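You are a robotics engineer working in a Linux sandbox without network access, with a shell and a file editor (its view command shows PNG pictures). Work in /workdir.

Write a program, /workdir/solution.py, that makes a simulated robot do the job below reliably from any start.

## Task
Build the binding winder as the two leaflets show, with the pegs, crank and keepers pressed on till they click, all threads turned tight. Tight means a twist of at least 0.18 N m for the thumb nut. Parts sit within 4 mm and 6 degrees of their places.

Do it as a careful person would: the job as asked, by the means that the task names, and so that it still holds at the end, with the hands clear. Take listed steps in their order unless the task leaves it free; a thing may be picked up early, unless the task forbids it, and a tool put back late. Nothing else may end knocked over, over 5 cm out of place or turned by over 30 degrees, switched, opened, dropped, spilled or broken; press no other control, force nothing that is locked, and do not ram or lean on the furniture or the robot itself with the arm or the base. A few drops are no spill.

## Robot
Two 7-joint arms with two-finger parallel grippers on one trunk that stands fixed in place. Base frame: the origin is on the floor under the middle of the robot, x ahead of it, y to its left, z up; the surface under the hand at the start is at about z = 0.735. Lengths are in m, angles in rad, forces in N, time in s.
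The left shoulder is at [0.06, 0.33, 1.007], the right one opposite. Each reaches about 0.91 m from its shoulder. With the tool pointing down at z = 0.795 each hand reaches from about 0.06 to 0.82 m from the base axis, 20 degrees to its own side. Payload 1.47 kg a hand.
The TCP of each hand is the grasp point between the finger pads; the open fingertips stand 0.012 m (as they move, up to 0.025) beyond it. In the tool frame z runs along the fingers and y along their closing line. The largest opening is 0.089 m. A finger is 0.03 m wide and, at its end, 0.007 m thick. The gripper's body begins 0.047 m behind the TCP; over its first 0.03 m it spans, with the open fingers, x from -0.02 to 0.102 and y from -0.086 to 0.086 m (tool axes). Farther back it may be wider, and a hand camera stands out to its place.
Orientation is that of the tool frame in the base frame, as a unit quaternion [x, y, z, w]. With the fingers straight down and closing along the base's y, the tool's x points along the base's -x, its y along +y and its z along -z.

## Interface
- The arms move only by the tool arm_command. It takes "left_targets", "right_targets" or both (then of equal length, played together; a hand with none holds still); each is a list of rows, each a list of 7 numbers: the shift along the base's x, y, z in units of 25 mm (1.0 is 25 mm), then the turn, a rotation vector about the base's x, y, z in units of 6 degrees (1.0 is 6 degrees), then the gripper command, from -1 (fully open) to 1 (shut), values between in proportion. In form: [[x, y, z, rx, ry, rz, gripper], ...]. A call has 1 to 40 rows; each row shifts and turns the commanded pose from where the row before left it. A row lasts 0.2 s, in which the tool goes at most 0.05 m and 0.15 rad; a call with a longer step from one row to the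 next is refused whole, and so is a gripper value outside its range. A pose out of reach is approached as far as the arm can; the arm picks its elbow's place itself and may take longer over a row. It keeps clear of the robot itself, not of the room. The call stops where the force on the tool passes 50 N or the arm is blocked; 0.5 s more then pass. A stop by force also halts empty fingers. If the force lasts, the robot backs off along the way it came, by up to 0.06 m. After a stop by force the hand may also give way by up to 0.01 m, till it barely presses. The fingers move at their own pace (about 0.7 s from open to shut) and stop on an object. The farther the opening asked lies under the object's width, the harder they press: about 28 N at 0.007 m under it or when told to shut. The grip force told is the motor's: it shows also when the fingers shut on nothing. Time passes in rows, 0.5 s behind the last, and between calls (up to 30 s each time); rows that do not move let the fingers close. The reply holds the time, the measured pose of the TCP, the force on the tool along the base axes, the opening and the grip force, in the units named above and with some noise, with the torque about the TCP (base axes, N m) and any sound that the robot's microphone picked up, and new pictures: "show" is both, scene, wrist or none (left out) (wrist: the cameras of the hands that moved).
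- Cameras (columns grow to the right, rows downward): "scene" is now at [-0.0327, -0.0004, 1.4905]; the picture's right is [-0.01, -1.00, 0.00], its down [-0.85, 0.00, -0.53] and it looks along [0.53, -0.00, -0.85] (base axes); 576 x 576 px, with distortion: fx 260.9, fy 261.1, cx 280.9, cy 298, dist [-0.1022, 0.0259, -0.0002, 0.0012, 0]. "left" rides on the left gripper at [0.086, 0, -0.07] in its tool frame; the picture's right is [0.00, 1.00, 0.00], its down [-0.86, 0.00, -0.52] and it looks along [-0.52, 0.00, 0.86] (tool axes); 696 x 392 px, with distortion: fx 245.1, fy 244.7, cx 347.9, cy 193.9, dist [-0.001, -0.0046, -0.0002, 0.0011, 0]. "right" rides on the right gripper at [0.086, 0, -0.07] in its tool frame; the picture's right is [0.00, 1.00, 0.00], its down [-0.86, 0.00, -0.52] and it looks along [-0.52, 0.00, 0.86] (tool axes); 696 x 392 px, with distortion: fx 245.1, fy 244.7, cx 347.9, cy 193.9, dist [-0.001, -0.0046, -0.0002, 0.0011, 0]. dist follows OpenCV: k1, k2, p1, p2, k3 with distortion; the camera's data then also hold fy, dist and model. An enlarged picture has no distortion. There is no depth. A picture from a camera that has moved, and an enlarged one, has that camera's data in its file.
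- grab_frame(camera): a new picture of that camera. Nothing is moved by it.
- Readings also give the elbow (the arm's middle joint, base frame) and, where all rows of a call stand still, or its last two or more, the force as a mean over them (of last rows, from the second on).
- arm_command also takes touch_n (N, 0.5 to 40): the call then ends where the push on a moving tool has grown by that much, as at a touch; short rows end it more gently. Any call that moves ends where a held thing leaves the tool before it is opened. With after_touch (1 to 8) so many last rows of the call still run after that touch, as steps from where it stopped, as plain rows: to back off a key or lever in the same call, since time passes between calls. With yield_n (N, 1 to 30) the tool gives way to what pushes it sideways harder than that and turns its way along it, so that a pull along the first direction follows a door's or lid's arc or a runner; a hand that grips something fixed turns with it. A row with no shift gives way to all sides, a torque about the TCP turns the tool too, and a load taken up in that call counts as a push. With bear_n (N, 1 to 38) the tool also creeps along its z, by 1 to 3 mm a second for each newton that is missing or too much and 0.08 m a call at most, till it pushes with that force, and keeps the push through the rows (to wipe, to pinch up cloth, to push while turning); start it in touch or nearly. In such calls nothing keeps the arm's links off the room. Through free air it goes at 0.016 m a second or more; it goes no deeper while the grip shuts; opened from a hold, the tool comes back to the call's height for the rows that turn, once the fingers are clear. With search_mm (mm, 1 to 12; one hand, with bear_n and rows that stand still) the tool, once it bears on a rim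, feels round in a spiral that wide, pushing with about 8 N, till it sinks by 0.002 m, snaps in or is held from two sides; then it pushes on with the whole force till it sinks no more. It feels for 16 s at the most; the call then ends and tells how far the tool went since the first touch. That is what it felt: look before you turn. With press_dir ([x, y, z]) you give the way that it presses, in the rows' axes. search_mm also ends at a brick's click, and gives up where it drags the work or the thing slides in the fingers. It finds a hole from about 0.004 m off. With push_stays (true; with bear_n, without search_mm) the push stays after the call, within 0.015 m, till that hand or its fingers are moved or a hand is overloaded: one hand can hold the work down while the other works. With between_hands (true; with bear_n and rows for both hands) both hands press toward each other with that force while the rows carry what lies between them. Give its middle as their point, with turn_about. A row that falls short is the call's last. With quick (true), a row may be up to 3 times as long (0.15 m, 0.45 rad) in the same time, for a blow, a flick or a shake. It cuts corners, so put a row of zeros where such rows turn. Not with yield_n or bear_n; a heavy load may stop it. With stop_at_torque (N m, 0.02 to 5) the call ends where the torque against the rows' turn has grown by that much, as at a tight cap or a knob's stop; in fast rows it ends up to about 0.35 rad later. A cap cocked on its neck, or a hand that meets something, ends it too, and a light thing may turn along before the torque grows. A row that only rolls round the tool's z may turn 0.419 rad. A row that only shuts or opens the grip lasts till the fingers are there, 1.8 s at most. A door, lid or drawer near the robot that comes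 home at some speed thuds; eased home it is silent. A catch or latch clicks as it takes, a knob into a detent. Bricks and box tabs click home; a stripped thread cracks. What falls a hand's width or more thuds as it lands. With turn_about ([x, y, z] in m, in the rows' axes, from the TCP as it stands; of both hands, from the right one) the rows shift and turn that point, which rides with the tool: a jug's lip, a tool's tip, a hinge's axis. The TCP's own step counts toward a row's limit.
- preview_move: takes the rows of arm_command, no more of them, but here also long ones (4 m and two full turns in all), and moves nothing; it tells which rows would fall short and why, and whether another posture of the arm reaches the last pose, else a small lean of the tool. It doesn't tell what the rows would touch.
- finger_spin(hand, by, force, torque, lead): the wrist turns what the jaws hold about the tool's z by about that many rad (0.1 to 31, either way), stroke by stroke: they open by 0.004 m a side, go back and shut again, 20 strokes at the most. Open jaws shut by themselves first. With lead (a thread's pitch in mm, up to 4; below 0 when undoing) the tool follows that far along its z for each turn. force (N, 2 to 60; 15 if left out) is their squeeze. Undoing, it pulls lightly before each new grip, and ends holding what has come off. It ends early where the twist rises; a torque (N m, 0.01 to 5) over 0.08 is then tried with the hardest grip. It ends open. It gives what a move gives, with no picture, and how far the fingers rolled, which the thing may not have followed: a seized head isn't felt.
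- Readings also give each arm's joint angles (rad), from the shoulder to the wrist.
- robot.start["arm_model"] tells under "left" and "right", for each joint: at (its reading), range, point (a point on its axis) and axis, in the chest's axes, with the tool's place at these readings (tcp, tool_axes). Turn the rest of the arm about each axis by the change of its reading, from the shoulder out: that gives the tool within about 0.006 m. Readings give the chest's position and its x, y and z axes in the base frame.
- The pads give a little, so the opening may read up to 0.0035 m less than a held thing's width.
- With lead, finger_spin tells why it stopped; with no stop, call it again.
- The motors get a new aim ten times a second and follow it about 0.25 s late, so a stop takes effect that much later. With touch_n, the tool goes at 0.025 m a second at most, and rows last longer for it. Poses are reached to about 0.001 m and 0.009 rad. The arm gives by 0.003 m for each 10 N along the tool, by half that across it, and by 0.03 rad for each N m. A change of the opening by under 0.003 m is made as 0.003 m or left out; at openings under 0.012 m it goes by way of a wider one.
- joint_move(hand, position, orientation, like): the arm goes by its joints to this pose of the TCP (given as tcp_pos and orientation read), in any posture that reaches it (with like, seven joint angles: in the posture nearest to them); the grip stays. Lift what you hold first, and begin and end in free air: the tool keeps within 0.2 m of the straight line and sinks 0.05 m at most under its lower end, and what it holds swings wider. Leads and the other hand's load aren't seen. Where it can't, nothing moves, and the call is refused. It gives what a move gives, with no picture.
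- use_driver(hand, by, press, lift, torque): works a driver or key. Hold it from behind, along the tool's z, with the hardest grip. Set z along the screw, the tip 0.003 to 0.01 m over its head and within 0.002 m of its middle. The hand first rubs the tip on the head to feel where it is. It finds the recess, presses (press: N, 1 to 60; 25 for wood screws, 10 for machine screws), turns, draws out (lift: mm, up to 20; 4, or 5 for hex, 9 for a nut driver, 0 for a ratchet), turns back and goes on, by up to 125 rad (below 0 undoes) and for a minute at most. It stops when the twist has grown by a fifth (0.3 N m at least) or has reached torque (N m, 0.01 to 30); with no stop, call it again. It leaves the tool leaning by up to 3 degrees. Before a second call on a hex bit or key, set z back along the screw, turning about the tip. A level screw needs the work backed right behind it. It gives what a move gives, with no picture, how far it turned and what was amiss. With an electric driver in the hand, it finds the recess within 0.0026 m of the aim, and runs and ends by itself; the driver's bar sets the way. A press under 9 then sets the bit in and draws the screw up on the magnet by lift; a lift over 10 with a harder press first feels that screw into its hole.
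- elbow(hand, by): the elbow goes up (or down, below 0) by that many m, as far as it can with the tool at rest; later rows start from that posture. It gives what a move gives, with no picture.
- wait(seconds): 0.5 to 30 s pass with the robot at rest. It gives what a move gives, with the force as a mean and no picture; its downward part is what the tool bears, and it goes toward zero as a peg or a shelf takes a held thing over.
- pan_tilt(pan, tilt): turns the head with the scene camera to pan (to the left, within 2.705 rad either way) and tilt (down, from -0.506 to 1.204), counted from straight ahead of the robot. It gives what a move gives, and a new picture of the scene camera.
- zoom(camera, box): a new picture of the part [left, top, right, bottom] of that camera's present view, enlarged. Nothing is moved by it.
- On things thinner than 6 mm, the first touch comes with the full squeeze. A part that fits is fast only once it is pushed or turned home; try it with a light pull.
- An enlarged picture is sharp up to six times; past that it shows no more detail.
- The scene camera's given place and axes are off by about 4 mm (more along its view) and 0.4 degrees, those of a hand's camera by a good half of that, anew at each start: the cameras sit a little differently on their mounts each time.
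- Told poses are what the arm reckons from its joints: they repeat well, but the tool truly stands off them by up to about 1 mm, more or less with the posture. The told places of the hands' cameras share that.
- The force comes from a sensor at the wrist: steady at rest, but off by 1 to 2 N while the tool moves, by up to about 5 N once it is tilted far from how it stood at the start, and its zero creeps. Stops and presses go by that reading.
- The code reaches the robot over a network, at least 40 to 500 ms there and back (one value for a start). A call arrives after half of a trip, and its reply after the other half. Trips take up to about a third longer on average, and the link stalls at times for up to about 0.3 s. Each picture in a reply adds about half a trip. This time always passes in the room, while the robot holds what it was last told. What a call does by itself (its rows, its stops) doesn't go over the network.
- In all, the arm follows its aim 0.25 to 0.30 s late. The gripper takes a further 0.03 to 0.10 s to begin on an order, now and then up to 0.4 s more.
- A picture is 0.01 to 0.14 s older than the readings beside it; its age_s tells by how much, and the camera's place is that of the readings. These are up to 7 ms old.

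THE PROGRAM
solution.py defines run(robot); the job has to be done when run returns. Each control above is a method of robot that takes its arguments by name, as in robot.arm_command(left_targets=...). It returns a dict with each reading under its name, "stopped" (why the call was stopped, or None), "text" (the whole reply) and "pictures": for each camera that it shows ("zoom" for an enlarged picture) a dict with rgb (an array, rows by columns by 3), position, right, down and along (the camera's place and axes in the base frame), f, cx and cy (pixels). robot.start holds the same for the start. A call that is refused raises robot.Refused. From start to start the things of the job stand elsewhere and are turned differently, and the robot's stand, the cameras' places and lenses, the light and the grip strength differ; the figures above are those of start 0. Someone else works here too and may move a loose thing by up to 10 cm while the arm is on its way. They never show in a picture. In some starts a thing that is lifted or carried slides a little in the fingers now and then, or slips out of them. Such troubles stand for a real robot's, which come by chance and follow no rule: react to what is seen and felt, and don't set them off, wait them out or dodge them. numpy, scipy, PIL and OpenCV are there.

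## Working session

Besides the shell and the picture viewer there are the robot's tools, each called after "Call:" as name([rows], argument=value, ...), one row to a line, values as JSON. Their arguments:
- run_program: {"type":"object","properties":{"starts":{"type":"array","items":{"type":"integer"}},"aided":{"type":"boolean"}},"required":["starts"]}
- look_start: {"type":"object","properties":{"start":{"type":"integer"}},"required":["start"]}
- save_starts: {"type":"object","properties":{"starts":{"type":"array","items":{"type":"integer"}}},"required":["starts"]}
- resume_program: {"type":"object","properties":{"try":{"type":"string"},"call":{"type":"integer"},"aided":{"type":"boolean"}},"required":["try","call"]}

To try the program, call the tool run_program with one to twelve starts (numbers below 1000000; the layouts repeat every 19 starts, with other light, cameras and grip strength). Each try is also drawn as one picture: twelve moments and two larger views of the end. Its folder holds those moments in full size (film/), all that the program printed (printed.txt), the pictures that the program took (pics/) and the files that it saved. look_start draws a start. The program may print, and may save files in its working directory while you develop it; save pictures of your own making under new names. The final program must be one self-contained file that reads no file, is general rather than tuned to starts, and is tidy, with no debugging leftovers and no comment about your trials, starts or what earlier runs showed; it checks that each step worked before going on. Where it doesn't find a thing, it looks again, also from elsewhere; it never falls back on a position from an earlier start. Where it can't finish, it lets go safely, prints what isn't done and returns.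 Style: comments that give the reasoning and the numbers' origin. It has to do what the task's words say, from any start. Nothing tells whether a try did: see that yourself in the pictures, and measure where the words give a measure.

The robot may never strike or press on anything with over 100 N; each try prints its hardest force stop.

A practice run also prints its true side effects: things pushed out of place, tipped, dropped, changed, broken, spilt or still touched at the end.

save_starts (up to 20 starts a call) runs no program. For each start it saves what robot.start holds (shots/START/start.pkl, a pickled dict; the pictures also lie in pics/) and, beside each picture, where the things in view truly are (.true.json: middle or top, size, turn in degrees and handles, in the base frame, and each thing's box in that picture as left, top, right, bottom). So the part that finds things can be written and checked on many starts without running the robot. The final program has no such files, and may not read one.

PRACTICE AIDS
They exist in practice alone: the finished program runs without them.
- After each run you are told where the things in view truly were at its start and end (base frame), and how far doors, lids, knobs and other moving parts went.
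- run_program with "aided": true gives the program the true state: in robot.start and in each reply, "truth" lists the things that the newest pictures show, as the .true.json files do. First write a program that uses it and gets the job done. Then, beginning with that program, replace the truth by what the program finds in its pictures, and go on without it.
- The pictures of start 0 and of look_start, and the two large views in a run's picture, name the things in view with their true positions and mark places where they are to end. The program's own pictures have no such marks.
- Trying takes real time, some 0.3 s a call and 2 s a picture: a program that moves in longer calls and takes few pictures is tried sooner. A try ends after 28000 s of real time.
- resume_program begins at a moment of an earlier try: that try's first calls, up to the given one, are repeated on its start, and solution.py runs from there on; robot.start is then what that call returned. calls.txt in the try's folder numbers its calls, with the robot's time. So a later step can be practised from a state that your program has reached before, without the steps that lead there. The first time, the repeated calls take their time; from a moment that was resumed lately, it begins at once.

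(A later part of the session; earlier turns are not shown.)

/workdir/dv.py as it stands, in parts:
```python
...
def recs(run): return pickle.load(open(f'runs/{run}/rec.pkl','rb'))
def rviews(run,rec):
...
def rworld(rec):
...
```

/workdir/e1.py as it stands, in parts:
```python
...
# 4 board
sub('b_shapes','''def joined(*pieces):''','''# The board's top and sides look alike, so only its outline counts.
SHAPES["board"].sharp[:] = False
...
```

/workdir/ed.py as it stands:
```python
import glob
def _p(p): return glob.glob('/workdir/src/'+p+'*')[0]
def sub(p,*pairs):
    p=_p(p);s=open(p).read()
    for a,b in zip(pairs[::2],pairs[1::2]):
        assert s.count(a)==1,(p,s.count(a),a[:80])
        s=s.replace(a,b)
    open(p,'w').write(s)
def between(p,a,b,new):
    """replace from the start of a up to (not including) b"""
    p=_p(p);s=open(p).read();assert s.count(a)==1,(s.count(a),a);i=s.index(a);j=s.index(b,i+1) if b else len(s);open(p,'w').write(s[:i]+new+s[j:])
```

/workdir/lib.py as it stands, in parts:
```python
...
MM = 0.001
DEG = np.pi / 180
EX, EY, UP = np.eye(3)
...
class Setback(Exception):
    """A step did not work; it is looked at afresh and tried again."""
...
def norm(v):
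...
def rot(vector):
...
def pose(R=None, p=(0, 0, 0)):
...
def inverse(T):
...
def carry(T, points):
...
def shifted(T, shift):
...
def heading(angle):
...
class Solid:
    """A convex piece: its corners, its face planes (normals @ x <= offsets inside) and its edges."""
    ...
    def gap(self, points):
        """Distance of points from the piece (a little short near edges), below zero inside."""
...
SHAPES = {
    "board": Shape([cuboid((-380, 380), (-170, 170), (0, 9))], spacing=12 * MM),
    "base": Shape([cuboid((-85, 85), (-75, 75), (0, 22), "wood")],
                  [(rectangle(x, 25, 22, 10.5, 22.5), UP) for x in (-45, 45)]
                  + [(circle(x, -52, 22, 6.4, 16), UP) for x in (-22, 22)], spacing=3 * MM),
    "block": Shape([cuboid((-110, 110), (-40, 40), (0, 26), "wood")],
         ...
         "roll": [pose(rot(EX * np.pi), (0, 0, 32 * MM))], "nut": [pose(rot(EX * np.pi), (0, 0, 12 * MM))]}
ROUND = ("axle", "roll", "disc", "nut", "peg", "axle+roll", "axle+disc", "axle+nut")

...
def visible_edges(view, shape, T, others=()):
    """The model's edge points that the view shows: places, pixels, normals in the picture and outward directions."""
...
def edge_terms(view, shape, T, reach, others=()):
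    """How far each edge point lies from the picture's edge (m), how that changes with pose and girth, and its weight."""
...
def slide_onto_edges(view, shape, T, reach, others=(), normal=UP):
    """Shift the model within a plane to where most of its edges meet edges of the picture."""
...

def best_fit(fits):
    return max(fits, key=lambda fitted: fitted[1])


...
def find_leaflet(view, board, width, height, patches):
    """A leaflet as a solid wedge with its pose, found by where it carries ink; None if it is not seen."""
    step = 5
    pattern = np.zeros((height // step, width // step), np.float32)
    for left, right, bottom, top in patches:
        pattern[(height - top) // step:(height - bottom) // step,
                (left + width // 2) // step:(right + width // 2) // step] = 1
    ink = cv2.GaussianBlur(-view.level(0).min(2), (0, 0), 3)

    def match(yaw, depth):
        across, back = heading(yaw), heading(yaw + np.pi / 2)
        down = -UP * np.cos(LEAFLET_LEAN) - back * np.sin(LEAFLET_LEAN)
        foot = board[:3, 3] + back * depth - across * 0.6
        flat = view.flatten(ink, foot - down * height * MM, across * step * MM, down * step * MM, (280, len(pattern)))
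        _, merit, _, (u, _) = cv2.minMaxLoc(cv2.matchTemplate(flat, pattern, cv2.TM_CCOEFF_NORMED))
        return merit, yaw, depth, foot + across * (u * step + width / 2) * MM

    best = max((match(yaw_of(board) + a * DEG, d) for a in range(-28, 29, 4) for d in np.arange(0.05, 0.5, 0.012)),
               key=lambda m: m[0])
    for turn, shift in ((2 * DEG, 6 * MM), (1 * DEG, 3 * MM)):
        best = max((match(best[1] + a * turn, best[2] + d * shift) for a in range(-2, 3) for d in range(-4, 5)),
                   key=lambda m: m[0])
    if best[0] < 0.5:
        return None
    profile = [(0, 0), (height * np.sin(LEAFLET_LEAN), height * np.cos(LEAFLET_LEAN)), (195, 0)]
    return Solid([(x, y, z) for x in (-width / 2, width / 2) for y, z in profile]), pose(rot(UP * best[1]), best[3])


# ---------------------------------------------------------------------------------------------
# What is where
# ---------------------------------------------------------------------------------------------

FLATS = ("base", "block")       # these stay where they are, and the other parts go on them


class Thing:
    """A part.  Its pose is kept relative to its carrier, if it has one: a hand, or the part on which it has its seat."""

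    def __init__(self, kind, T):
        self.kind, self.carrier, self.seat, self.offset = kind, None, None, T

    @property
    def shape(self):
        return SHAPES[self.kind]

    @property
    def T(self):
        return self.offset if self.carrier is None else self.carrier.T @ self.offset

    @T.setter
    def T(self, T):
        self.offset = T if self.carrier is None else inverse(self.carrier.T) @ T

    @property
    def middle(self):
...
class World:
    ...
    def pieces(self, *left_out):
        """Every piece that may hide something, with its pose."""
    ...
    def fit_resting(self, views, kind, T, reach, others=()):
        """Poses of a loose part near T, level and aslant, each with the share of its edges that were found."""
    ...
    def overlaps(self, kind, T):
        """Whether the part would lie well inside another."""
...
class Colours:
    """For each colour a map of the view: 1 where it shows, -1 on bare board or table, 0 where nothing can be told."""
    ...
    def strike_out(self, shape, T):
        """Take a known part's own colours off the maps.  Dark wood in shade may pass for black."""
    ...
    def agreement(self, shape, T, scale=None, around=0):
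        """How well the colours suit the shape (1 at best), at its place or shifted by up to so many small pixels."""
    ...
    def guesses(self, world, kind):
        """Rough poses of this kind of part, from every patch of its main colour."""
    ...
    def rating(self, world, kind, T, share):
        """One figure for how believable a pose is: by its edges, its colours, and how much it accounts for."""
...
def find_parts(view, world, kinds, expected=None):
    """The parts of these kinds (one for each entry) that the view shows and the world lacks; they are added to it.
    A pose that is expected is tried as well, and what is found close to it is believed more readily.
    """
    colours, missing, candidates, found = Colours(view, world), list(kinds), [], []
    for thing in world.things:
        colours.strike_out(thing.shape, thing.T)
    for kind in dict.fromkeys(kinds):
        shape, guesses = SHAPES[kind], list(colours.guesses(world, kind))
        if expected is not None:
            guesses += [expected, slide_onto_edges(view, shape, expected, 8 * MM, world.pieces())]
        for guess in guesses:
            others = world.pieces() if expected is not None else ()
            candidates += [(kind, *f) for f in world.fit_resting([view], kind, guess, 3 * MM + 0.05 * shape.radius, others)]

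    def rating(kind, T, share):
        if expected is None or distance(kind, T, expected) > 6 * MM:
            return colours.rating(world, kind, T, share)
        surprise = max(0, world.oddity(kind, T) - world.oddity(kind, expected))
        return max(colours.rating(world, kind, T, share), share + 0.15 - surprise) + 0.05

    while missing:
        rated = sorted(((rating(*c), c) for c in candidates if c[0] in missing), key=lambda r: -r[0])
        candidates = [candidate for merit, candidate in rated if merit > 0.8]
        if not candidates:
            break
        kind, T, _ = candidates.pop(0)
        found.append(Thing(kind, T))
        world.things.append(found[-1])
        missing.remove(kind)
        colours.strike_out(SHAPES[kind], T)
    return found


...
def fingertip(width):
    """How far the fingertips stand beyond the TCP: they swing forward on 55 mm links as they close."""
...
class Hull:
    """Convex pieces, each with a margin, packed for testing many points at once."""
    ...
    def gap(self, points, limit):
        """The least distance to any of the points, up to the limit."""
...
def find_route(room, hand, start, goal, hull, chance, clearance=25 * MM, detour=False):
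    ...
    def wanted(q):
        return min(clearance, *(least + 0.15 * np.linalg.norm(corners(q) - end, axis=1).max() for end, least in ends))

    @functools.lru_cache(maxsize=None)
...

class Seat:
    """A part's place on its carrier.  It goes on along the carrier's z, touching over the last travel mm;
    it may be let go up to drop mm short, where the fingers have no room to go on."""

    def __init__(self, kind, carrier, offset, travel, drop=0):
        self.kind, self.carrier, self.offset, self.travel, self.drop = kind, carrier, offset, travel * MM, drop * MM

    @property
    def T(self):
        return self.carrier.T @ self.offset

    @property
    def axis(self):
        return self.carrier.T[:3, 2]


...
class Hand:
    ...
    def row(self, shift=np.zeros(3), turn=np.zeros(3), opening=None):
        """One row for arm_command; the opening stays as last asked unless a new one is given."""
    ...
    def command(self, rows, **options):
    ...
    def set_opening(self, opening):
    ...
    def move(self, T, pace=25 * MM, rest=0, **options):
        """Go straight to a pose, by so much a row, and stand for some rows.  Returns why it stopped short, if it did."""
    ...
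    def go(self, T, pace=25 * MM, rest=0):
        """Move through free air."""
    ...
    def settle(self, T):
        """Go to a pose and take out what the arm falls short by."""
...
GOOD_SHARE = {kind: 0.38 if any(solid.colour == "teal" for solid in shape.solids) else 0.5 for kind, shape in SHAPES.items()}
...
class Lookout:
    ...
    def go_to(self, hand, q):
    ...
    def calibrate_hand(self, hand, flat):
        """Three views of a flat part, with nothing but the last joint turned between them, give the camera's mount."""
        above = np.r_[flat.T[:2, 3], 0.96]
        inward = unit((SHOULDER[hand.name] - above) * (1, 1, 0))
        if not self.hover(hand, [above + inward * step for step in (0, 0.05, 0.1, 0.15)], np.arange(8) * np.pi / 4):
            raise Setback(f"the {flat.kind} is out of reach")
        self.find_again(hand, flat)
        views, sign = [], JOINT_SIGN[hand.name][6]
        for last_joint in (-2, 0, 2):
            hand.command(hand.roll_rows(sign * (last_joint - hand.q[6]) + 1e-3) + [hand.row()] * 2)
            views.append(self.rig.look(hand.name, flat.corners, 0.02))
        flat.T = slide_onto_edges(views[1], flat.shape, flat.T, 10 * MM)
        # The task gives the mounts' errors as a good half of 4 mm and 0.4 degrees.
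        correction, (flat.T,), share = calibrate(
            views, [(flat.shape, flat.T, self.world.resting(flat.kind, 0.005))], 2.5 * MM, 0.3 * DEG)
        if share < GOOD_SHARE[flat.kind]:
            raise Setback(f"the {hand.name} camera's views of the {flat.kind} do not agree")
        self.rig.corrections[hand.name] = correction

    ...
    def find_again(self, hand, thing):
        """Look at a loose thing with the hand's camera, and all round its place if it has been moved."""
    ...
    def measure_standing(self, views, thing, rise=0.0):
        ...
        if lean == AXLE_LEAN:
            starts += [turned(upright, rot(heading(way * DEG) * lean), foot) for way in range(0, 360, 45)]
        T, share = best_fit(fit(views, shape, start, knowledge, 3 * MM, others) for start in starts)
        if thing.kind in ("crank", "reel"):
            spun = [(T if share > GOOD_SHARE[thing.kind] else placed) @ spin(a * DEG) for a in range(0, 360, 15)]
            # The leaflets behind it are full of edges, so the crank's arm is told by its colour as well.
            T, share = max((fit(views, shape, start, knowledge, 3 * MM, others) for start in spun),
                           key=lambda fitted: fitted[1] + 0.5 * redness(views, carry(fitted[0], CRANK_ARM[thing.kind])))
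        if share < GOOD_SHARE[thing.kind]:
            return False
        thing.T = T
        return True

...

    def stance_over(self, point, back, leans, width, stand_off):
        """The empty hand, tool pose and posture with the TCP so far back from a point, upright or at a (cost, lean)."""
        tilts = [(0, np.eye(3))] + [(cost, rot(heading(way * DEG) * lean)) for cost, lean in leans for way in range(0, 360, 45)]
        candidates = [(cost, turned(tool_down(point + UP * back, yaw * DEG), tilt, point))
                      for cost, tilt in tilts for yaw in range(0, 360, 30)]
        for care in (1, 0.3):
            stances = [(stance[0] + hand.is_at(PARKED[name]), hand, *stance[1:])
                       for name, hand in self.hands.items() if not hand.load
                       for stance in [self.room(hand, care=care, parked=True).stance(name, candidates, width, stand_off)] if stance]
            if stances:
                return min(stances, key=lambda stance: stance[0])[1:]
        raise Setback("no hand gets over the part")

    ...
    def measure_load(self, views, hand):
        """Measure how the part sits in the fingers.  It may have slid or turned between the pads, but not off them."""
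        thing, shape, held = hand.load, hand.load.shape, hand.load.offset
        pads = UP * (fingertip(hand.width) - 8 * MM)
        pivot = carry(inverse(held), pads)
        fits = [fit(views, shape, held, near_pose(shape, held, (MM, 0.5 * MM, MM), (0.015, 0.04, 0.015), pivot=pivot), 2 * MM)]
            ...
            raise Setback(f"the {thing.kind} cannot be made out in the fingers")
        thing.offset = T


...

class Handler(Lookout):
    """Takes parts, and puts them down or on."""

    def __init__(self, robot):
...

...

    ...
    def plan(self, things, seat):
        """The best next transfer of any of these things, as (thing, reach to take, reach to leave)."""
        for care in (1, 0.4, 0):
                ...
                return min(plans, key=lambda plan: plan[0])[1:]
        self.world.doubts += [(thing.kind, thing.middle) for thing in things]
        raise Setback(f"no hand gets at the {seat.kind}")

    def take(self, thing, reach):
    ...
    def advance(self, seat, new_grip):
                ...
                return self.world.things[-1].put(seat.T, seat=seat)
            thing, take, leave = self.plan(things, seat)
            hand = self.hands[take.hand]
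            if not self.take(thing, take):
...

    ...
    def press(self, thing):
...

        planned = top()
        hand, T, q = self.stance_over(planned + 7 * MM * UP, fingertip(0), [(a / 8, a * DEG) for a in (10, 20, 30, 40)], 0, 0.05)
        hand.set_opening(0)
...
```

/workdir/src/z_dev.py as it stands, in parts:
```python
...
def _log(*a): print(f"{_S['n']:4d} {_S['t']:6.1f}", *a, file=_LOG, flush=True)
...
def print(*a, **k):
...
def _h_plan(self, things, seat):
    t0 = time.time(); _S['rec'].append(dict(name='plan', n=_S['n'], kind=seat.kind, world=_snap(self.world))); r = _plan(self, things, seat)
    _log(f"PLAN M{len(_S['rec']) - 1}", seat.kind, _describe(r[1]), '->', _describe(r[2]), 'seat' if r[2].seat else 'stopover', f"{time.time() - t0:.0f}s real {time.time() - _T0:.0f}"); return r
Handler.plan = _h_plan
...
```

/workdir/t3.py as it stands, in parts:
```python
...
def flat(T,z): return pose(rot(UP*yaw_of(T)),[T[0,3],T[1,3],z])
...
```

View /workdir/v/a.png

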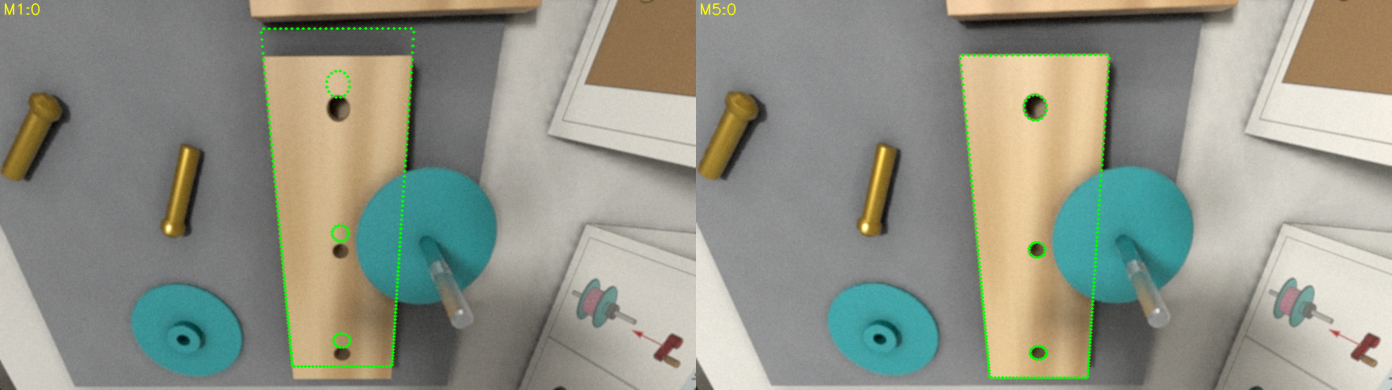

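```bash
cd /workdir && python - <<'E'
from ed import *
sub('b_shapes','''ROUND = ("axle",''','''END_FOR_END = pose(rot(EX * np.pi), (0, 0, 91.7 * MM))      # leaves an upright looking the same but for its slot
ROUND = ("axle",''')
sub('d_edges','''def best_fit(fits):''','''def is_reversed(views, kind, T, others=()):
    """Whether this is an upright whose slot shows at the other end."""
    def evidence(view, P):
        places, weights = visible_edges(view, SHAPES[kind], P, others)[0], edge_terms(view, SHAPES[kind], P, 0.8 * MM, others)[2]
        _, y, z = carry(inverse(P), places[:len(weights)]).T / MM
        # Points on the slot's edges score about 0.7 where there is a slot, and next to nothing on a plain face.
        return (weights[(np.abs(y) < 7) & (60 < z) & (z < 89)] - 0.35).sum()

    return kind == "upright" and sum(evidence(view, T @ END_FOR_END) - evidence(view, T) for view in views) > 12


def best_fit(fits):''')
sub('f_world','''            guesses += [expected, slide_onto_edges(view, shape, expected, 8 * MM, world.pieces())]''',
'''            guesses += [expected] + [slide_onto_edges(view, shape, expected, reach * MM, world.pieces()) for reach in (8, 20)]''',
'''        kind, T, _ = candidates.pop(0)
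''','''        kind, T, _ = candidates.pop(0)
        if is_reversed([view], kind, T, world.pieces()):
            T = T @ END_FOR_END
''')
sub('j_eyes','flat.T = slide_onto_edges(views[1], flat.shape, flat.T, 10 * MM)','flat.T = slide_onto_edges(views[1], flat.shape, flat.T, 16 * MM)',
'''        if share < GOOD_SHARE[thing.kind]:
            return False''','''        if share < GOOD_SHARE[thing.kind] or is_reversed(views[-1:], thing.kind, T, others):
            return False''',
'''        thing.offset = T''','''        thing.offset = T @ END_FOR_END if is_reversed(views, thing.kind, T) else T''',
'''    def stance_over(self, point, back, leans, width, stand_off):''','''    def stance_over(self, point, back, leans, width, stand_off, yaws=range(0, 360, 30)):''',
'''for cost, tilt in tilts for yaw in range(0, 360, 30)]''','''for cost, tilt in tilts for yaw in yaws]''')
sub('k_hands','''"""The best next transfer of any of these things, as (thing, reach to take, reach to leave)."""''',
'''"""The best next transfer of any of these things, as (thing, reach to take, reach to leave); None if there is none."""''',
'''        self.world.doubts += [(thing.kind, thing.middle) for thing in things]
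        raise Setback(f"no hand gets at the {seat.kind}")
''','''        return None

    def dislodge(self, thing):
        """Draw a part that no grip fits round a little way toward the open, under the shut fingertips."""
        self.world.doubts.append((thing.kind, thing.middle))
        if thing.carrier:
            raise Setback(f"no hand gets at the {thing.kind}")
        around = [Solid(carry(T, solid.corners) / MM) for solid, T in self.world.pieces(thing) + self.world.leaflets]
        obstacles = Hull(around, [0] * len(around))

        def openness(way):
            skin = carry(shifted(thing.T, DRAG * heading(way * DEG) + 3 * MM * UP), thing.shape.skin)
            return obstacles.gap(skin, 0.03) - 0.2 * norm(skin.mean(0)[:2] - HANDY_PLACE)

        def top():
            skin = carry(thing.T, thing.shape.skin)
            return np.r_[thing.middle[:2], skin[np.linalg.norm((skin - thing.middle)[:, :2], axis=1) < 16 * MM, 2].max()]

        way, planned = max(range(0, 360, 15), key=openness), top()
        hand, T, q = self.stance_over(planned + 7 * MM * UP, fingertip(0), FINGERTIP_LEANS, 0, 0.06, (way, way + 180))
        hand.set_opening(0)
        self.go_to(hand, q)
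        hand.command([hand.row()])
        self.find_again(hand, thing)
        if norm(top() - planned) < 0.01:
            hand.settle(shifted(T, top() - planned))
            hand.move(shifted(hand.T, -12 * MM * UP), 1.5 * MM, touch_n=3)
            hand.command([hand.row()] * 2 + [hand.row(heading(way * DEG) * DRAG / 12)] * 12, bear_n=4, press_dir=[0, 0, -1])
            hand.go(shifted(hand.T, 0.06 * UP), 6 * MM, rest=1)
            self.find_again(hand, thing)
''',
'''            thing, take, leave = self.plan(things, seat)
''','''            plan = self.plan(things, seat)
            if not plan:
                return self.dislodge(things[self.rig.chance.integers(len(things))])
            thing, take, leave = plan
''',
'''fingertip(0), [(a / 8, a * DEG) for a in (10, 20, 30, 40)], 0, 0.05)''','''fingertip(0), FINGERTIP_LEANS, 0, 0.05)''',
'''

class Handler(Lookout):''','''FINGERTIP_LEANS = [(a / 8, a * DEG) for a in (10, 20, 30, 40)]      # (cost, lean) of a hand that presses on something
DRAG = 24 * MM                  # a part that rolls goes half as far, and so stays under the 31 mm wide fingertips


class Handler(Lookout):''')
sub('h_grips','''0.15 * np.linalg.norm(
        grid[:, :2] - (0.42, 0), axis=1), -np.inf)''','''0.15 * np.linalg.norm(
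        grid[:, :2] - HANDY_PLACE, axis=1), -np.inf)''',
'''

class Seat:''','''HANDY_PLACE = (0.42, 0)         # both hands get there from all sides


class Seat:''')
sub('z_dev','''    _log(f"PLAN M{len''','''    if r is None: _log('PLAN none'); return r
    _log(f"PLAN M{len''')
E
sed -n 76,121p src/z_dev.py; cat build.sh
```

```text
def _describe(r):
    T = r.path[1]; return f"{r.hand[0]} w{r.width * 1000:.0f} tilt{angle_between(T[:3, 2], -UP) / DEG:.0f} az{np.arctan2(T[1, 2], T[0, 2]) / DEG:.0f} c{r.cost:.1f} short{r.short * 1000:.0f} open{r.opening * 1000:.0f} care{r.care}"
_plan = Handler.plan
def _h_plan(self, things, seat):
    t0 = time.time(); _S['rec'].append(dict(name='plan', n=_S['n'], kind=seat.kind, world=_snap(self.world))); r = _plan(self, things, seat)
    if r is None: _log('PLAN none'); return r
    _log(f"PLAN M{len(_S['rec']) - 1}", seat.kind, _describe(r[1]), '->', _describe(r[2]), 'seat' if r[2].seat else 'stopover', f"{time.time() - t0:.0f}s real {time.time() - _T0:.0f}"); return r
Handler.plan = _h_plan
def _announce(cls, name):
    inner = getattr(cls, name)
    def outer(self, *a):
        _log(name.upper(), *[x.kind for x in a if hasattr(x, 'kind')]); r = inner(self, *a)
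        if name == 'take_stock':
            for t in self.world.things: _log('     ', t.kind, t.middle * 1000, _truth(t))
        if name.startswith('calibrate'): _log('     ', {k: (C[:3, 3] * 1000, rotvec(C[:3, :3]) / DEG * 10) for k, C in self.rig.corrections.items()})
        return r
    setattr(cls, name, outer)
for _c, _n in ((Lookout, 'take_stock'), (Lookout, 'inspect'), (Lookout, 'calibrate_hand'), (Lookout, 'calibrate_head'), (Handler, 'take'), (Handler, 'set_down'), (Handler, 'insert'), (Handler, 'press'), (Builder, 'screw_nut')): _announce(_c, _n)
import sys, types, zlib, base64
_M = sys.modules['ckmod'] = types.ModuleType('ckmod')
for _c in (Builder, Rig, Hand, World, Thing, Seat, Solid): _c.__module__ = 'ckmod'; setattr(_M, _c.__name__, _c)
def _checkpoint(k, step):
    def outer(b, *a):
        robot, lenses, readings = b.rig.robot, b.rig.lenses, b.rig.readings
        b.rig.robot = None; b.rig.lenses = {c: {**L, 'rgb': np.zeros(L['rgb'].shape, np.uint8)} for c, L in lenses.items()}
        b.rig.readings = {x: v for x, v in readings.items() if x not in ('pictures', 'truth')}
        pickle.dump((_S['n'], zlib.compress(pickle.dumps(b))), open(f'ck{k}.pkl', 'wb'))
        b.rig.robot, b.rig.lenses, b.rig.readings = robot, lenses, readings
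        _log(f'STEP {k}', _NAMES[k], 'real', round(time.time() - _T0)); pickle.dump(_S['rec'], open('rec.pkl', 'wb'))
        try: return step(b, *a)
        except BaseException: _log(traceback.format_exc()); raise
    return outer
_NAMES = [j[0] for j in JOB]
JOB[:] = [(j[0], _checkpoint(k, j[1]), *j[2:]) for k, j in enumerate(JOB)]
_run = run
def run(robot):
    JOB[:] = [JOB[k] for k in STEPS]
    if STATE:
        _S['n'], blob = pickle.loads(base64.b64decode(STATE)); b = pickle.loads(zlib.decompress(blob)); b.rig.robot = robot
        b.__dict__.setdefault('last_stance', None); b.__dict__.setdefault('shunned', []); b.world and b.world.__dict__.setdefault('doubts', [])
        b.rig.readings.update({x: v for x, v in robot.start.items() if x != 'pictures'})
        Builder.__init__ = lambda self, robot: self.__dict__.update(b.__dict__)
    try: _run(robot)
    except BaseException:
        _log(traceback.format_exc()); _print(traceback.format_exc()[-400:])
    finally:
#!/bin/bash
# ./build.sh [all | final | steps "[0,7,8]" | resume RUN K ["[k,..]"]]
cd /workdir; cat src/[a-y]_*.py > lib.py
case "$1" in
  final) cp lib.py solution.py;;
  "") ;;
  all) (cat lib.py; echo "STEPS, STATE = range(14), None"; cat src/z_dev.py) > solution.py;;
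  steps) (cat lib.py; echo "STEPS, STATE = $2, None"; cat src/z_dev.py) > solution.py;;
  resume) (cat lib.py; echo "STEPS, STATE = ${4:-range($3, 14)}, '$(base64 -w0 runs/$2/ck$3.pkl)'"; cat src/z_dev.py) > solution.py
     python3 -c "import pickle;print('resume at call', pickle.load(open('runs/$2/ck$3.pkl','rb'))[0])";;
esac
python3 -m pyflakes lib.py 2>/dev/null; python3 -c "import lib"
```

```bash
cd /workdir && sed -i "s/(Handler, 'take'), /(Handler, 'take'), (Handler, 'dislodge'), /" src/z_dev.py && ./build.sh && cat > t45.py <<'E'
from dv import *
n=0
for run in sorted(glob.glob('runs/02[234]_*')):
    run=run.split('/')[1]
    try: R=recs(run)
    except Exception: continue
    for k,r in enumerate(R):
        if r['name']=='plan' or r['kind']!='upright' or 'after' not in r or r.get('ok') is False: continue
        V=rviews(run,r);W=rworld(r)
        oth=() if r['name']=='measure_load' else W.pieces(W.things[r['index']])
        if r['name']=='measure_standing': V=V[-1:]
        a,b=[is_reversed(V,'upright',P,oth) for P in (r['after'],r['after']@END_FOR_END)]
        n+=1
        if a: print('reversed',run,k,r['name'])
        if not b and not a and r['name']=='refind': print('  undecided',run,k,r['name'])
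print(n)
for k in (1,3):
    r=recs('024_start62')[k];W=rworld(r);t=W.things.pop(r['index']);print([np.round(x.middle*1000,1) for x in find_parts(rviews('024_start62',r)[0],W,['block'],r['before'])])
E
OMP_NUM_THREADS=1 timeout 560 python t45.py | tr '\n' ';'; ./build.sh resume 024_start61 8 "[8]"
```

```text
  undecided 022_start33 89 refind;  undecided 022_start33 93 refind;  undecided 022_start33 95 refind;  undecided 022_start33 97 refind;  undecided 022_start33 99 refind;  undecided 022_start33 101 refind;  undecided 022_start44 71 refind;  undecided 022_start55 72 refind;  undecided 023_start70 74 refind;  undecided 024_start63 67 refind;reversed 024_start71 65 refind;reversed 024_start71 66 measure_load;reversed 024_start71 68 measure_standing;  undecided 024_start71 70 refind;  undecided 024_start74 70 refind;256;[array([ 549.9, -120.4,  757.4])];[array([ 549.9, -119.9,  757.3])];resume at call 408
```

```bash
cd /workdir && cat > t46.py <<'E'
from dv import *
r=recs('024_start62')[1];W=rworld(r);t=W.things.pop(r['index']);v=rviews('024_start62',r)[0];sh=SHAPES['block'];E=r['before']
C=Colours(v,W)
for th in W.things: C.strike_out(th.shape,th.T)
print('before',carry(E,sh.centre)*1000)
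for name,g in [('guess',g) for g in C.guesses(W,'block')]+[('exp',E)]+[(f'slide{x}',slide_onto_edges(v,sh,E,x*MM,W.pieces())) for x in (8,20)]:
    for T,s in W.fit_resting([v],'block',g,3*MM+.05*sh.radius,W.pieces()):
        print(name,np.round(carry(g,sh.centre)*1000,1),np.round(carry(T,sh.centre)*1000,1),round(s,2),round(C.rating(W,'block',T,s),2),round(float(C.agreement(sh,T)[0,0]),2),W.overlaps('block',T))
print([(t.kind,np.round(t.middle*1000,1)) for t in W.things])
E
OMP_NUM_THREADS=1 python t46.py
```

```text
before [ 556.5  -119.46  757.14]
guess [ 554.3 -143.7  757. ] [ 549.9 -144.7  757.2] 0.38 1.33 0.67 False
guess [549.3 -86.8 757. ] [549.9 -88.1 757.2] 0.41 0 0.43 True
guess [545.3 -36.2 757. ] [545.2 -25.8 757.1] 0.14 0 0.17 True
guess [554.9 -49.  757. ] [551.7 -47.7 757.1] 0.18 0 0.16 True
exp [ 556.5 -119.5  757.1] [ 549.9 -120.4  757.4] 0.45 1.38 0.67 False
slide8 [ 549.6 -120.1  757.1] [ 549.9 -120.4  757.4] 0.45 1.38 0.67 False
slide20 [ 549.7 -113.9  757.1] [ 549.9 -116.6  757.2] 0.43 1.33 0.64 False
[('base', array([578.7,  81.5, 755.2]))]
```

```bash
cd /workdir && python - <<'E'
from ed import *
sub('f_world','''            guesses += [expected] + [slide_onto_edges(view, shape, expected, reach * MM, world.pieces()) for reach in (8, 20)]
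''','''            guesses += [expected, slide_onto_edges(view, shape, expected, 8 * MM, world.pieces())]
            # A fit of the base or block that starts a hole's width off is caught by the holes' far rims.
            guesses += [expected @ pose(p=axis * step * MM) for step in (-18, -9, 9, 18) for axis in (EX, EY) if kind in FLATS]
''')
sub('j_eyes','flat.T = slide_onto_edges(views[1], flat.shape, flat.T, 16 * MM)','flat.T = slide_onto_edges(views[1], flat.shape, flat.T, 10 * MM)')
E
./build.sh resume 024_start61 8 "[8]"; cat > t47.py <<'E'
from dv import *
import time
for k in (1,3):
    r=recs('024_start62')[k];W=rworld(r);t=W.things.pop(r['index']);t0=time.time();print([np.round(x.middle*1000,1) for x in find_parts(rviews('024_start62',r)[0],W,['block'],r['before'])],time.time()-t0)
E
OMP_NUM_THREADS=1 python t47.py
```

```text
resume at call 408
[array([ 550. , -132.6,  757.6])] 0.6661438941955566
[array([ 549.9, -132.8,  757.7])] 0.7411761283874512
```

Call:
resume_program(try="024_start61", call=408, aided=true)

```text
start 61: the program ran to its end; ended at 884 s after 89 calls; force stops 0; side effects: none; picture: runs/025_start61/film.png
truly, at the start (base frame, m): winder base middle [0.4, 0.044, 0.755], turned 90.0 degrees; forked upright middle [0.626, 0.43, 0.79], turned 15.0 degrees; forked upright middle [0.338, 0.482, 0.79], turned 70.0 degrees; reel axle middle [0.551, -0.252, 0.802], turned 16.0 degrees; binding roll middle [0.536, 0.297, 0.76], turned 160.0 degrees; reel disc middle [0.4, -0.152, 0.75], turned 142.0 degrees; fork keeper middle [0.629, 0.151, 0.754], turned -165.0 degrees; guide peg middle [0.603, 0.1, 0.751], turned -95.0 degrees; fork keeper middle [0.408, 0.587, 0.745], turned 90.0 degrees; guide peg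 middle [0.711, 0.02, 0.742], turned 7.0 degrees; thumb nut middle [0.392, 0.289, 0.75], turned 83.0 degrees; red crank middle [0.524, 0.447, 0.753], turned -22.0 degrees; spindle rest block middle [0.555, -0.09, 0.757], turned -90.0 degrees; winder project board middle [0.48, 0.15, 0.739], turned -90.0 degrees; reel leaflet middle [0.782, -0.247, 0.855], turned -95.0 degrees
truly, at the end (base frame, m): winder base middle [0.401, 0.04, 0.755], turned 90.0 degrees; forked upright middle [0.626, 0.43, 0.79], turned 15.0 degrees; forked upright middle [0.338, 0.482, 0.79], turned 70.0 degrees; reel axle middle [0.558, -0.087, 0.815], turned 31.0 degrees; binding roll middle [0.558, -0.087, 0.801], turned 41.0 degrees; reel disc middle [0.558, -0.087, 0.823], turned -7.0 degrees; fork keeper middle [0.629, 0.151, 0.754], turned -165.0 degrees; guide peg middle [0.453, 0.062, 0.782], turned 40.0 degrees; fork keeper middle [0.408, 0.587, 0.745], turned 90.0 degrees; guide peg middle [0.453, 0.017, 0.782], turned 164.0 degrees; thumb nut middle [0.558, -0.087, 0.836], turned -59.0 degrees; red crank middle [0.575, -0.082, 0.887], turned 17.0 degrees
The binding winder is built.
```

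```bash
cd /workdir; python lg.py 025_start61 | cut -c1-220
```

```text
408 STEP 8 press the right peg in real 1090
408 PLAN none
408 DISLODGE peg
414 M1 refind peg True share 0.65 moved [0.1 -0. 0.1] | off [1.1 0.3 0.1] tilt 87.9/88 yaw 122.5/-82.0
416 . a l 9 touch_n: 3 [574.5 49.5 779.9] F [0.5, 0.2, 0.2] w 0.0 stopped in row 8 : TOUCH
417 . a l 14 bear_n: 4 [569.2 70. 772.7] F [0.7, -2.4, 4.1] w 0.0
419 M2 refind peg True share 0.70 moved [-0.8 3.2 -0.1] | off [1.3 -0.5 0.1] tilt 87.9/88 yaw 123.3/116.0
419 PLAN M3 peg l w63 tilt8 az-57 c3.9 short0 open70 care0.4 -> l w63 tilt8 az-143 c0.1 short0 open79 care0.4 stopover real 1143
419 TAKE peg
423 M4 refind peg True share 0.86 moved [-0.5 1.3 0.7] | off [0.8 0.8 0.7] tilt 87.4/88 yaw 127.4/116.0
430 SET_DOWN
434 M5 load peg share 0.79 moved [-0. -0.1 0.1] | off [-0.4 1.1 0.8] tilt 87.6/88 yaw -122.8/-37.0
437 . a l 12 touch_n: 3 [355. 301.7 770.3] F [0.4, 0.2, 0.1] w 62.9 stopped in row 12 : TOUCH
440 PLAN M6 peg l w12 tilt15 az-67 c0.5 short0 open28 care1 -> l w12 tilt75 az-90 c1.4 short6 open28 care1 seat real 1202
440 TAKE peg
444 M7 refind peg True share 0.71 moved [-0.4 -0.3 0.5] | off [0.3 1. 0.6] tilt 87.1/88 yaw -124.0/-118.0
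452 INSERT peg
462 M8 load peg share 0.76 moved [0.3 -0.2 -0.2] | off [0.6 1.6 0.3] tilt 0.1/1 yaw 75.5/54.0
462 M9 flat base share 0.84 moved [0.4 1.2 -0.2] | off [0.6 1.3 -0.4] tilt 0.1/0 yaw 90.1/90.0
468 . a l 16 touch_n: 4 [464.1 85.8 801.6] F [0.8, -0.1, -0.4] Tz -0.1 w 11.6 stopped in row 11 : TOUCH
469 . a l 8 touch_n: 7 [464.1 85.6 800.8] F [0.3, -0.4, -0.4] w 11.6 stopped in row 5 : TOUCH
470 . a l 2 bear_n: 10, search_mm: 4 [467.3 82.2 793.9] F [3.2, 2.1, 5.6] Tz -0.11 w 11.6 the left tool went since the first touch: [0.0029, -0.0037, -0.0064]
474 M10 standing peg False share -0.40 moved [0. 0. 0.] seat off [-4.2 -1.9 4.3] | off [0.8 1.8 -0.5] tilt 1.3/2 yaw 56.3/39.0
474 INSPECT peg
480 M11 flat base share 0.82 moved [0.7 -5.2 0.5] | off [0.3 1.1 0.1] tilt 0.2/0 yaw 90.1/90.0
480 M12 standing peg True share 0.74 moved [-1.3 3.9 1.7] seat off [0. 0.1 6.] | off [0.1 0.5 1.8] tilt 2.0/2 yaw 57.0/39.0
480 PRESS peg
484 M13 flat base share 0.83 moved [-0.1 -0. -0.1] | off [0.2 1.1 -0.] tilt 0.2/0 yaw 90.1/90.0
484 M14 standing peg True share 0.74 moved [0.1 -0.1 0.4] seat off [0. 0.1 6.4] | off [0.1 0.4 2.1] tilt 2.1/2 yaw 60.9/39.0
486 . a l 11 touch_n: 3 [456.1 62.5 842.] F [0.5, 0.0, 0.3] w 0.0 stopped in row 8 : TOUCH
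493 . a l 3 [453.5 62.3 837.2] F [1.3, -0.7, 17.1] w 0.0 heard: snap
496 M15 standing peg True share 0.74 moved [-0.7 -0.3 -3.4] seat off [0.1 -0.1 3.] | off [0.4 0.1 2.7] tilt 0.4/2 yaw 58.0/40.0
496 PRINT The binding winder is built.
497 END real 1374
```

```bash
cd /workdir && python lg.py 024_start62 100 2000 | grep -B14 -A3 "PRINT Trying" | cut -c1-190 | head -70
```

```text
483 . a l 3 [629.4 109.3 837.4] F [0.1, -0.5, 11.9] w 0.0 heard: snap
486 M62 standing peg True share 0.72 moved [-0.4 0.1 -5.] seat off [-0.1 -0. 2.6] | off [-0.8 -0. 2.1] tilt 1.4/0 yaw 91.9/74.0
486 STEP 9 set the left upright in real 1876
486 PLAN M63 upright l w20 tilt15 az82 c0.1 short0 open36 care1 -> l w20 tilt15 az2 c0.1 short0 open36 care1 seat real 1883
486 TAKE upright
490 M64 refind upright True share 0.58 moved [0.2 -0.4 0.1] | off [-0.2 -0.6 -0.] tilt 0.5/0 yaw 173.2/173.0
497 INSERT upright
506 M65 load upright share 0.50 moved [-0.6 0.2 0.3] | off [0.4 0.1 2.2] tilt 0.4/3 yaw 91.9/92.0
506 M66 flat base share 0.83 moved [-1. -0.4 -0.2] | off [-1.4 0.1 -0.2] tilt 0.1/0 yaw 92.0/92.0
512 . a l 17 touch_n: 4 [542.1 39.1 858.1] F [-0.1, 0.5, 0.6] w 20.0 stopped in row 6 : TOUCH
513 . a l 15 touch_n: 7 [542. 39. 858.] F [-0.3, 0.5, 0.9] w 20.0 stopped in row 6 : TOUCH
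514 . a l 2 bear_n: 10, search_mm: 4 [542. 35.1 853.6] F [4.4, 0.5, 6.4] w 20.0 the left tool went since the first touch: [-0.0001, -0.0037, -0.0044]
515 . a l 11 touch_n: 4 [541.7 34.9 853.6] F [-0.5, 0.3, 0.6] w 20.0 stopped in row 3 : TOUCH
516 . a l 11 touch_n: 7 [542.5 34.9 853.3] F [-0.4, 0.5, 0.8] w 20.0 stopped in row 3 : TOUCH
517 PRINT Trying again: the upright stuck 13 mm short of its place
519 TAKE_STOCK
526 M67 refind base True share 0.89 moved [-6.9 -5.1 0.3] | off [-0.3 -0. 0.1] tilt 0.1/0 yaw 91.2/91.0
526 M68 refind block True share 0.77 moved [0.7 0.4 0.2]
526 INSERT upright
536 M69 load upright share 0.65 moved [-7.8 0.1 1.8] | off [1.7 0. -2.1] tilt 13.1/14 yaw -89.0/-89.0
536 M70 flat base share 0.82 moved [-0.1 0.2 -0.1] | off [-0.4 0.2 0.] tilt 0.3/0 yaw 91.2/91.0
536 PRINT Trying again: the upright cannot be put on as it is held
538 TAKE_STOCK
546 M71 refind base True share 0.89 moved [0.1 -0.2 0.1] | off [-0.3 -0. 0.1] tilt 0.1/0 yaw 91.2/91.0
546 M72 refind block True share 0.77 moved [-0. -0. 0.]
```

```bash
cd /workdir; python lg.py 024_start67 0 2000 -s | grep -i -E "nut|PRINT" | cut -c1-190 | head -30; python lg.py 024_start68 100 2000 | grep -B9 -A3 "PRINT Trying" | cut -c1-190 | head -30
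```

```text
39 nut [517.9 -294.7 751.6] | off [289.9 -738.7 1.6] tilt 113.1/0 yaw -71.6/20.0
139 STEP 4 put the thumb nut on real 595
139 PLAN M21 nut r w30 tilt11 az167 c0.2 short0 open46 care1 -> r w30 tilt60 az77 c0.8 short0 open46 care1 seat real 599
139 TAKE nut
143 M22 refind nut False share 0.60 moved [0. 0. 0.] | off [289.9 -738.7 1.6] tilt 113.1/0 yaw -71.6/20.0
147 M23 refind nut False share 0.61 moved [0. 0. 0.] | off [289.9 -738.7 1.6] tilt 113.1/0 yaw -71.6/20.0
147 PRINT Trying again: the nut is not where it was
162 nut [492.9 460.8 759.5] | off [264.9 16.8 9.5] tilt 92.4/0 yaw -8.0/20.0
162 PLAN M26 nut l w30 tilt18 az83 c1.5 short0 open46 care1 -> l w30 tilt75 az-87 c1.0 short0 open46 care1 seat real 711
162 TAKE nut
167 M27 refind nut True share 0.60 moved [4.4 -15.3 -0.5] | off [269.3 1.5 9.] tilt 135.1/0 yaw -70.6/20.0
167 PLAN M28 nut l w30 tilt30 az87 c0.7 short0 open46 care1 -> l w30 tilt75 az-87 c1.1 short3 open46 care1 seat real 723
167 TAKE nut
172 M29 refind nut False share 0.60 moved [0. 0. 0.] | off [269.3 1.5 9.] tilt 135.1/0 yaw -70.6/20.0
176 M30 refind nut False share 0.48 moved [0. 0. 0.] | off [269.3 1.5 9.] tilt 135.1/0 yaw -70.6/20.0
176 PRINT Trying again: the nut is not where it was
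190 nut [496.4 460.8 759.8] | off [268.4 16.8 9.8] tilt 87.6/0 yaw -172.4/20.0
190 PLAN M33 nut l w30 tilt18 az103 c1.3 short0 open46 care1 -> l w30 tilt75 az-87 c1.0 short0 open46 care1 seat real 802
190 TAKE nut
195 M34 refind nut False share 0.28 moved [0. 0. 0.] | off [268.4 16.8 9.8] tilt 87.6/0 yaw -172.4/20.0
199 M35 refind nut True share 0.74 moved [-268.3 -16.9 -9.9] | off [0.1 -0.1 -0.1] tilt 0.7/0 yaw -113.3/20.0
200 M36 refind nut True share 0.67 moved [0.9 -0.2 0.2] | off [1. -0.3 0.1] tilt 0.2/0 yaw -113.3/20.0
200 PLAN M37 nut l w30 tilt15 az-144 c0.4 short0 open46 care1 -> l w30 tilt16 az-70 c0.2 short0 open46 care1 seat real 822
200 TAKE nut
204 M38 refind nut True share 0.77 moved [-0.8 0.3 -0.1] | off [0.1 -0. 0.] tilt 0.0/0 yaw -113.3/20.0
211 INSERT nut
223 M39 load nut share 0.79 moved [-0.3 0.6 0.5] | off [0.2 -1. 0.1] tilt 1.1/1 yaw -1.7/86.0
233 M42 standing nut True share 0.73 moved [-0.3 1.5 0.1] seat off [-0.5 0.8 0.3] | off [1.2 -0.4 -0.1] tilt 0.6/0 yaw -3.1/86.0
233 STEP 5 turn the thumb nut tight real 887
233 SCREW_NUT axle+disc nut
377 M52 refind peg True share 0.88 moved [1.5 -1. 0.1] | off [0.1 0.1 0.1] tilt 87.9/88 yaw 172.7/-28.0
386 SET_DOWN
391 M53 load peg share 0.93 moved [-0.5 -0.1 -0.3] | off [-0.6 0.3 0.6] tilt 87.7/88 yaw -85.8/93.0
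394 . a r 14 touch_n: 3 [423. 5. 768.6] F [0.2, -0.2, 0.1] w 62.8 stopped in row 14 : TOUCH
397 PLAN M54 peg l w12 tilt15 az37 c0.5 short0 open28 care1 -> l w12 tilt75 az-32 c1.5 short6 open28 care1 seat real 1697
397 TAKE peg
403 M55 refind peg True share 0.80 moved [1. -0.1 0.1] | off [0.9 0.4 0.2] tilt 87.9/88 yaw -85.6/93.0
412 INSERT peg
413 . j l 0 [639.9 317.5 917.8] F [-0.4, 1.1, -0.4] w 0.0 dq 0.05 stopped : the held thing left the tool
413 PRINT Trying again: the left arm was stopped on its way: stopped : the held thing left the tool
415 TAKE_STOCK
423 M56 refind base True share 0.87 moved [0.7 -0.1 0.1] | off [-0.2 -0.3 0.1] tilt 0.1/0 yaw 132.2/132.0
423 M57 refind block True share 0.79 moved [0.6 0. 0.1]
423 INSPECT peg
429 M58 flat base share 0.94 moved [0.2 -0.2 0.2] | off [-0. -0.4 0.3] tilt 0.1/0 yaw 132.2/132.0
429 M59 standing peg False share -0.16 moved [0. 0. 0.] seat off [0. 0. 0.] | off [-30.3 32.8 -0.2] tilt 0.1/2 yaw 132.2/-148.0
435 M60 flat base share 0.84 moved [0. -0.1 -0.2] | off [-0. -0.5 0.1] tilt 0.1/0 yaw 132.0/132.0
435 M61 standing peg False share -0.18 moved [0. 0. 0.] seat off [-0. 0. 0.] | off [-30.1 32.7 -0.5] tilt 0.1/2 yaw 132.0/-148.0
440 M62 flat base share 0.89 moved [0.4 0.5 -0.1] | off [0.3 -0. -0.] tilt 0.0/0 yaw 132.2/132.0
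440 M63 standing peg False share -0.15 moved [0. 0. 0.] seat off [-0. 0. -0.] | off [-29.9 33.2 -0.5] tilt 0.0/2 yaw 132.2/-148.0
440 PRINT Trying again: the peg is not in its place
441 TAKE_STOCK
448 M64 refind base True share 0.87 moved [-0.6 -0.2 0.1] | off [-0.2 -0.3 0.1] tilt 0.1/0 yaw 132.2/132.0
448 M65 refind block True share 0.79 moved [-0. 0. -0.]
```

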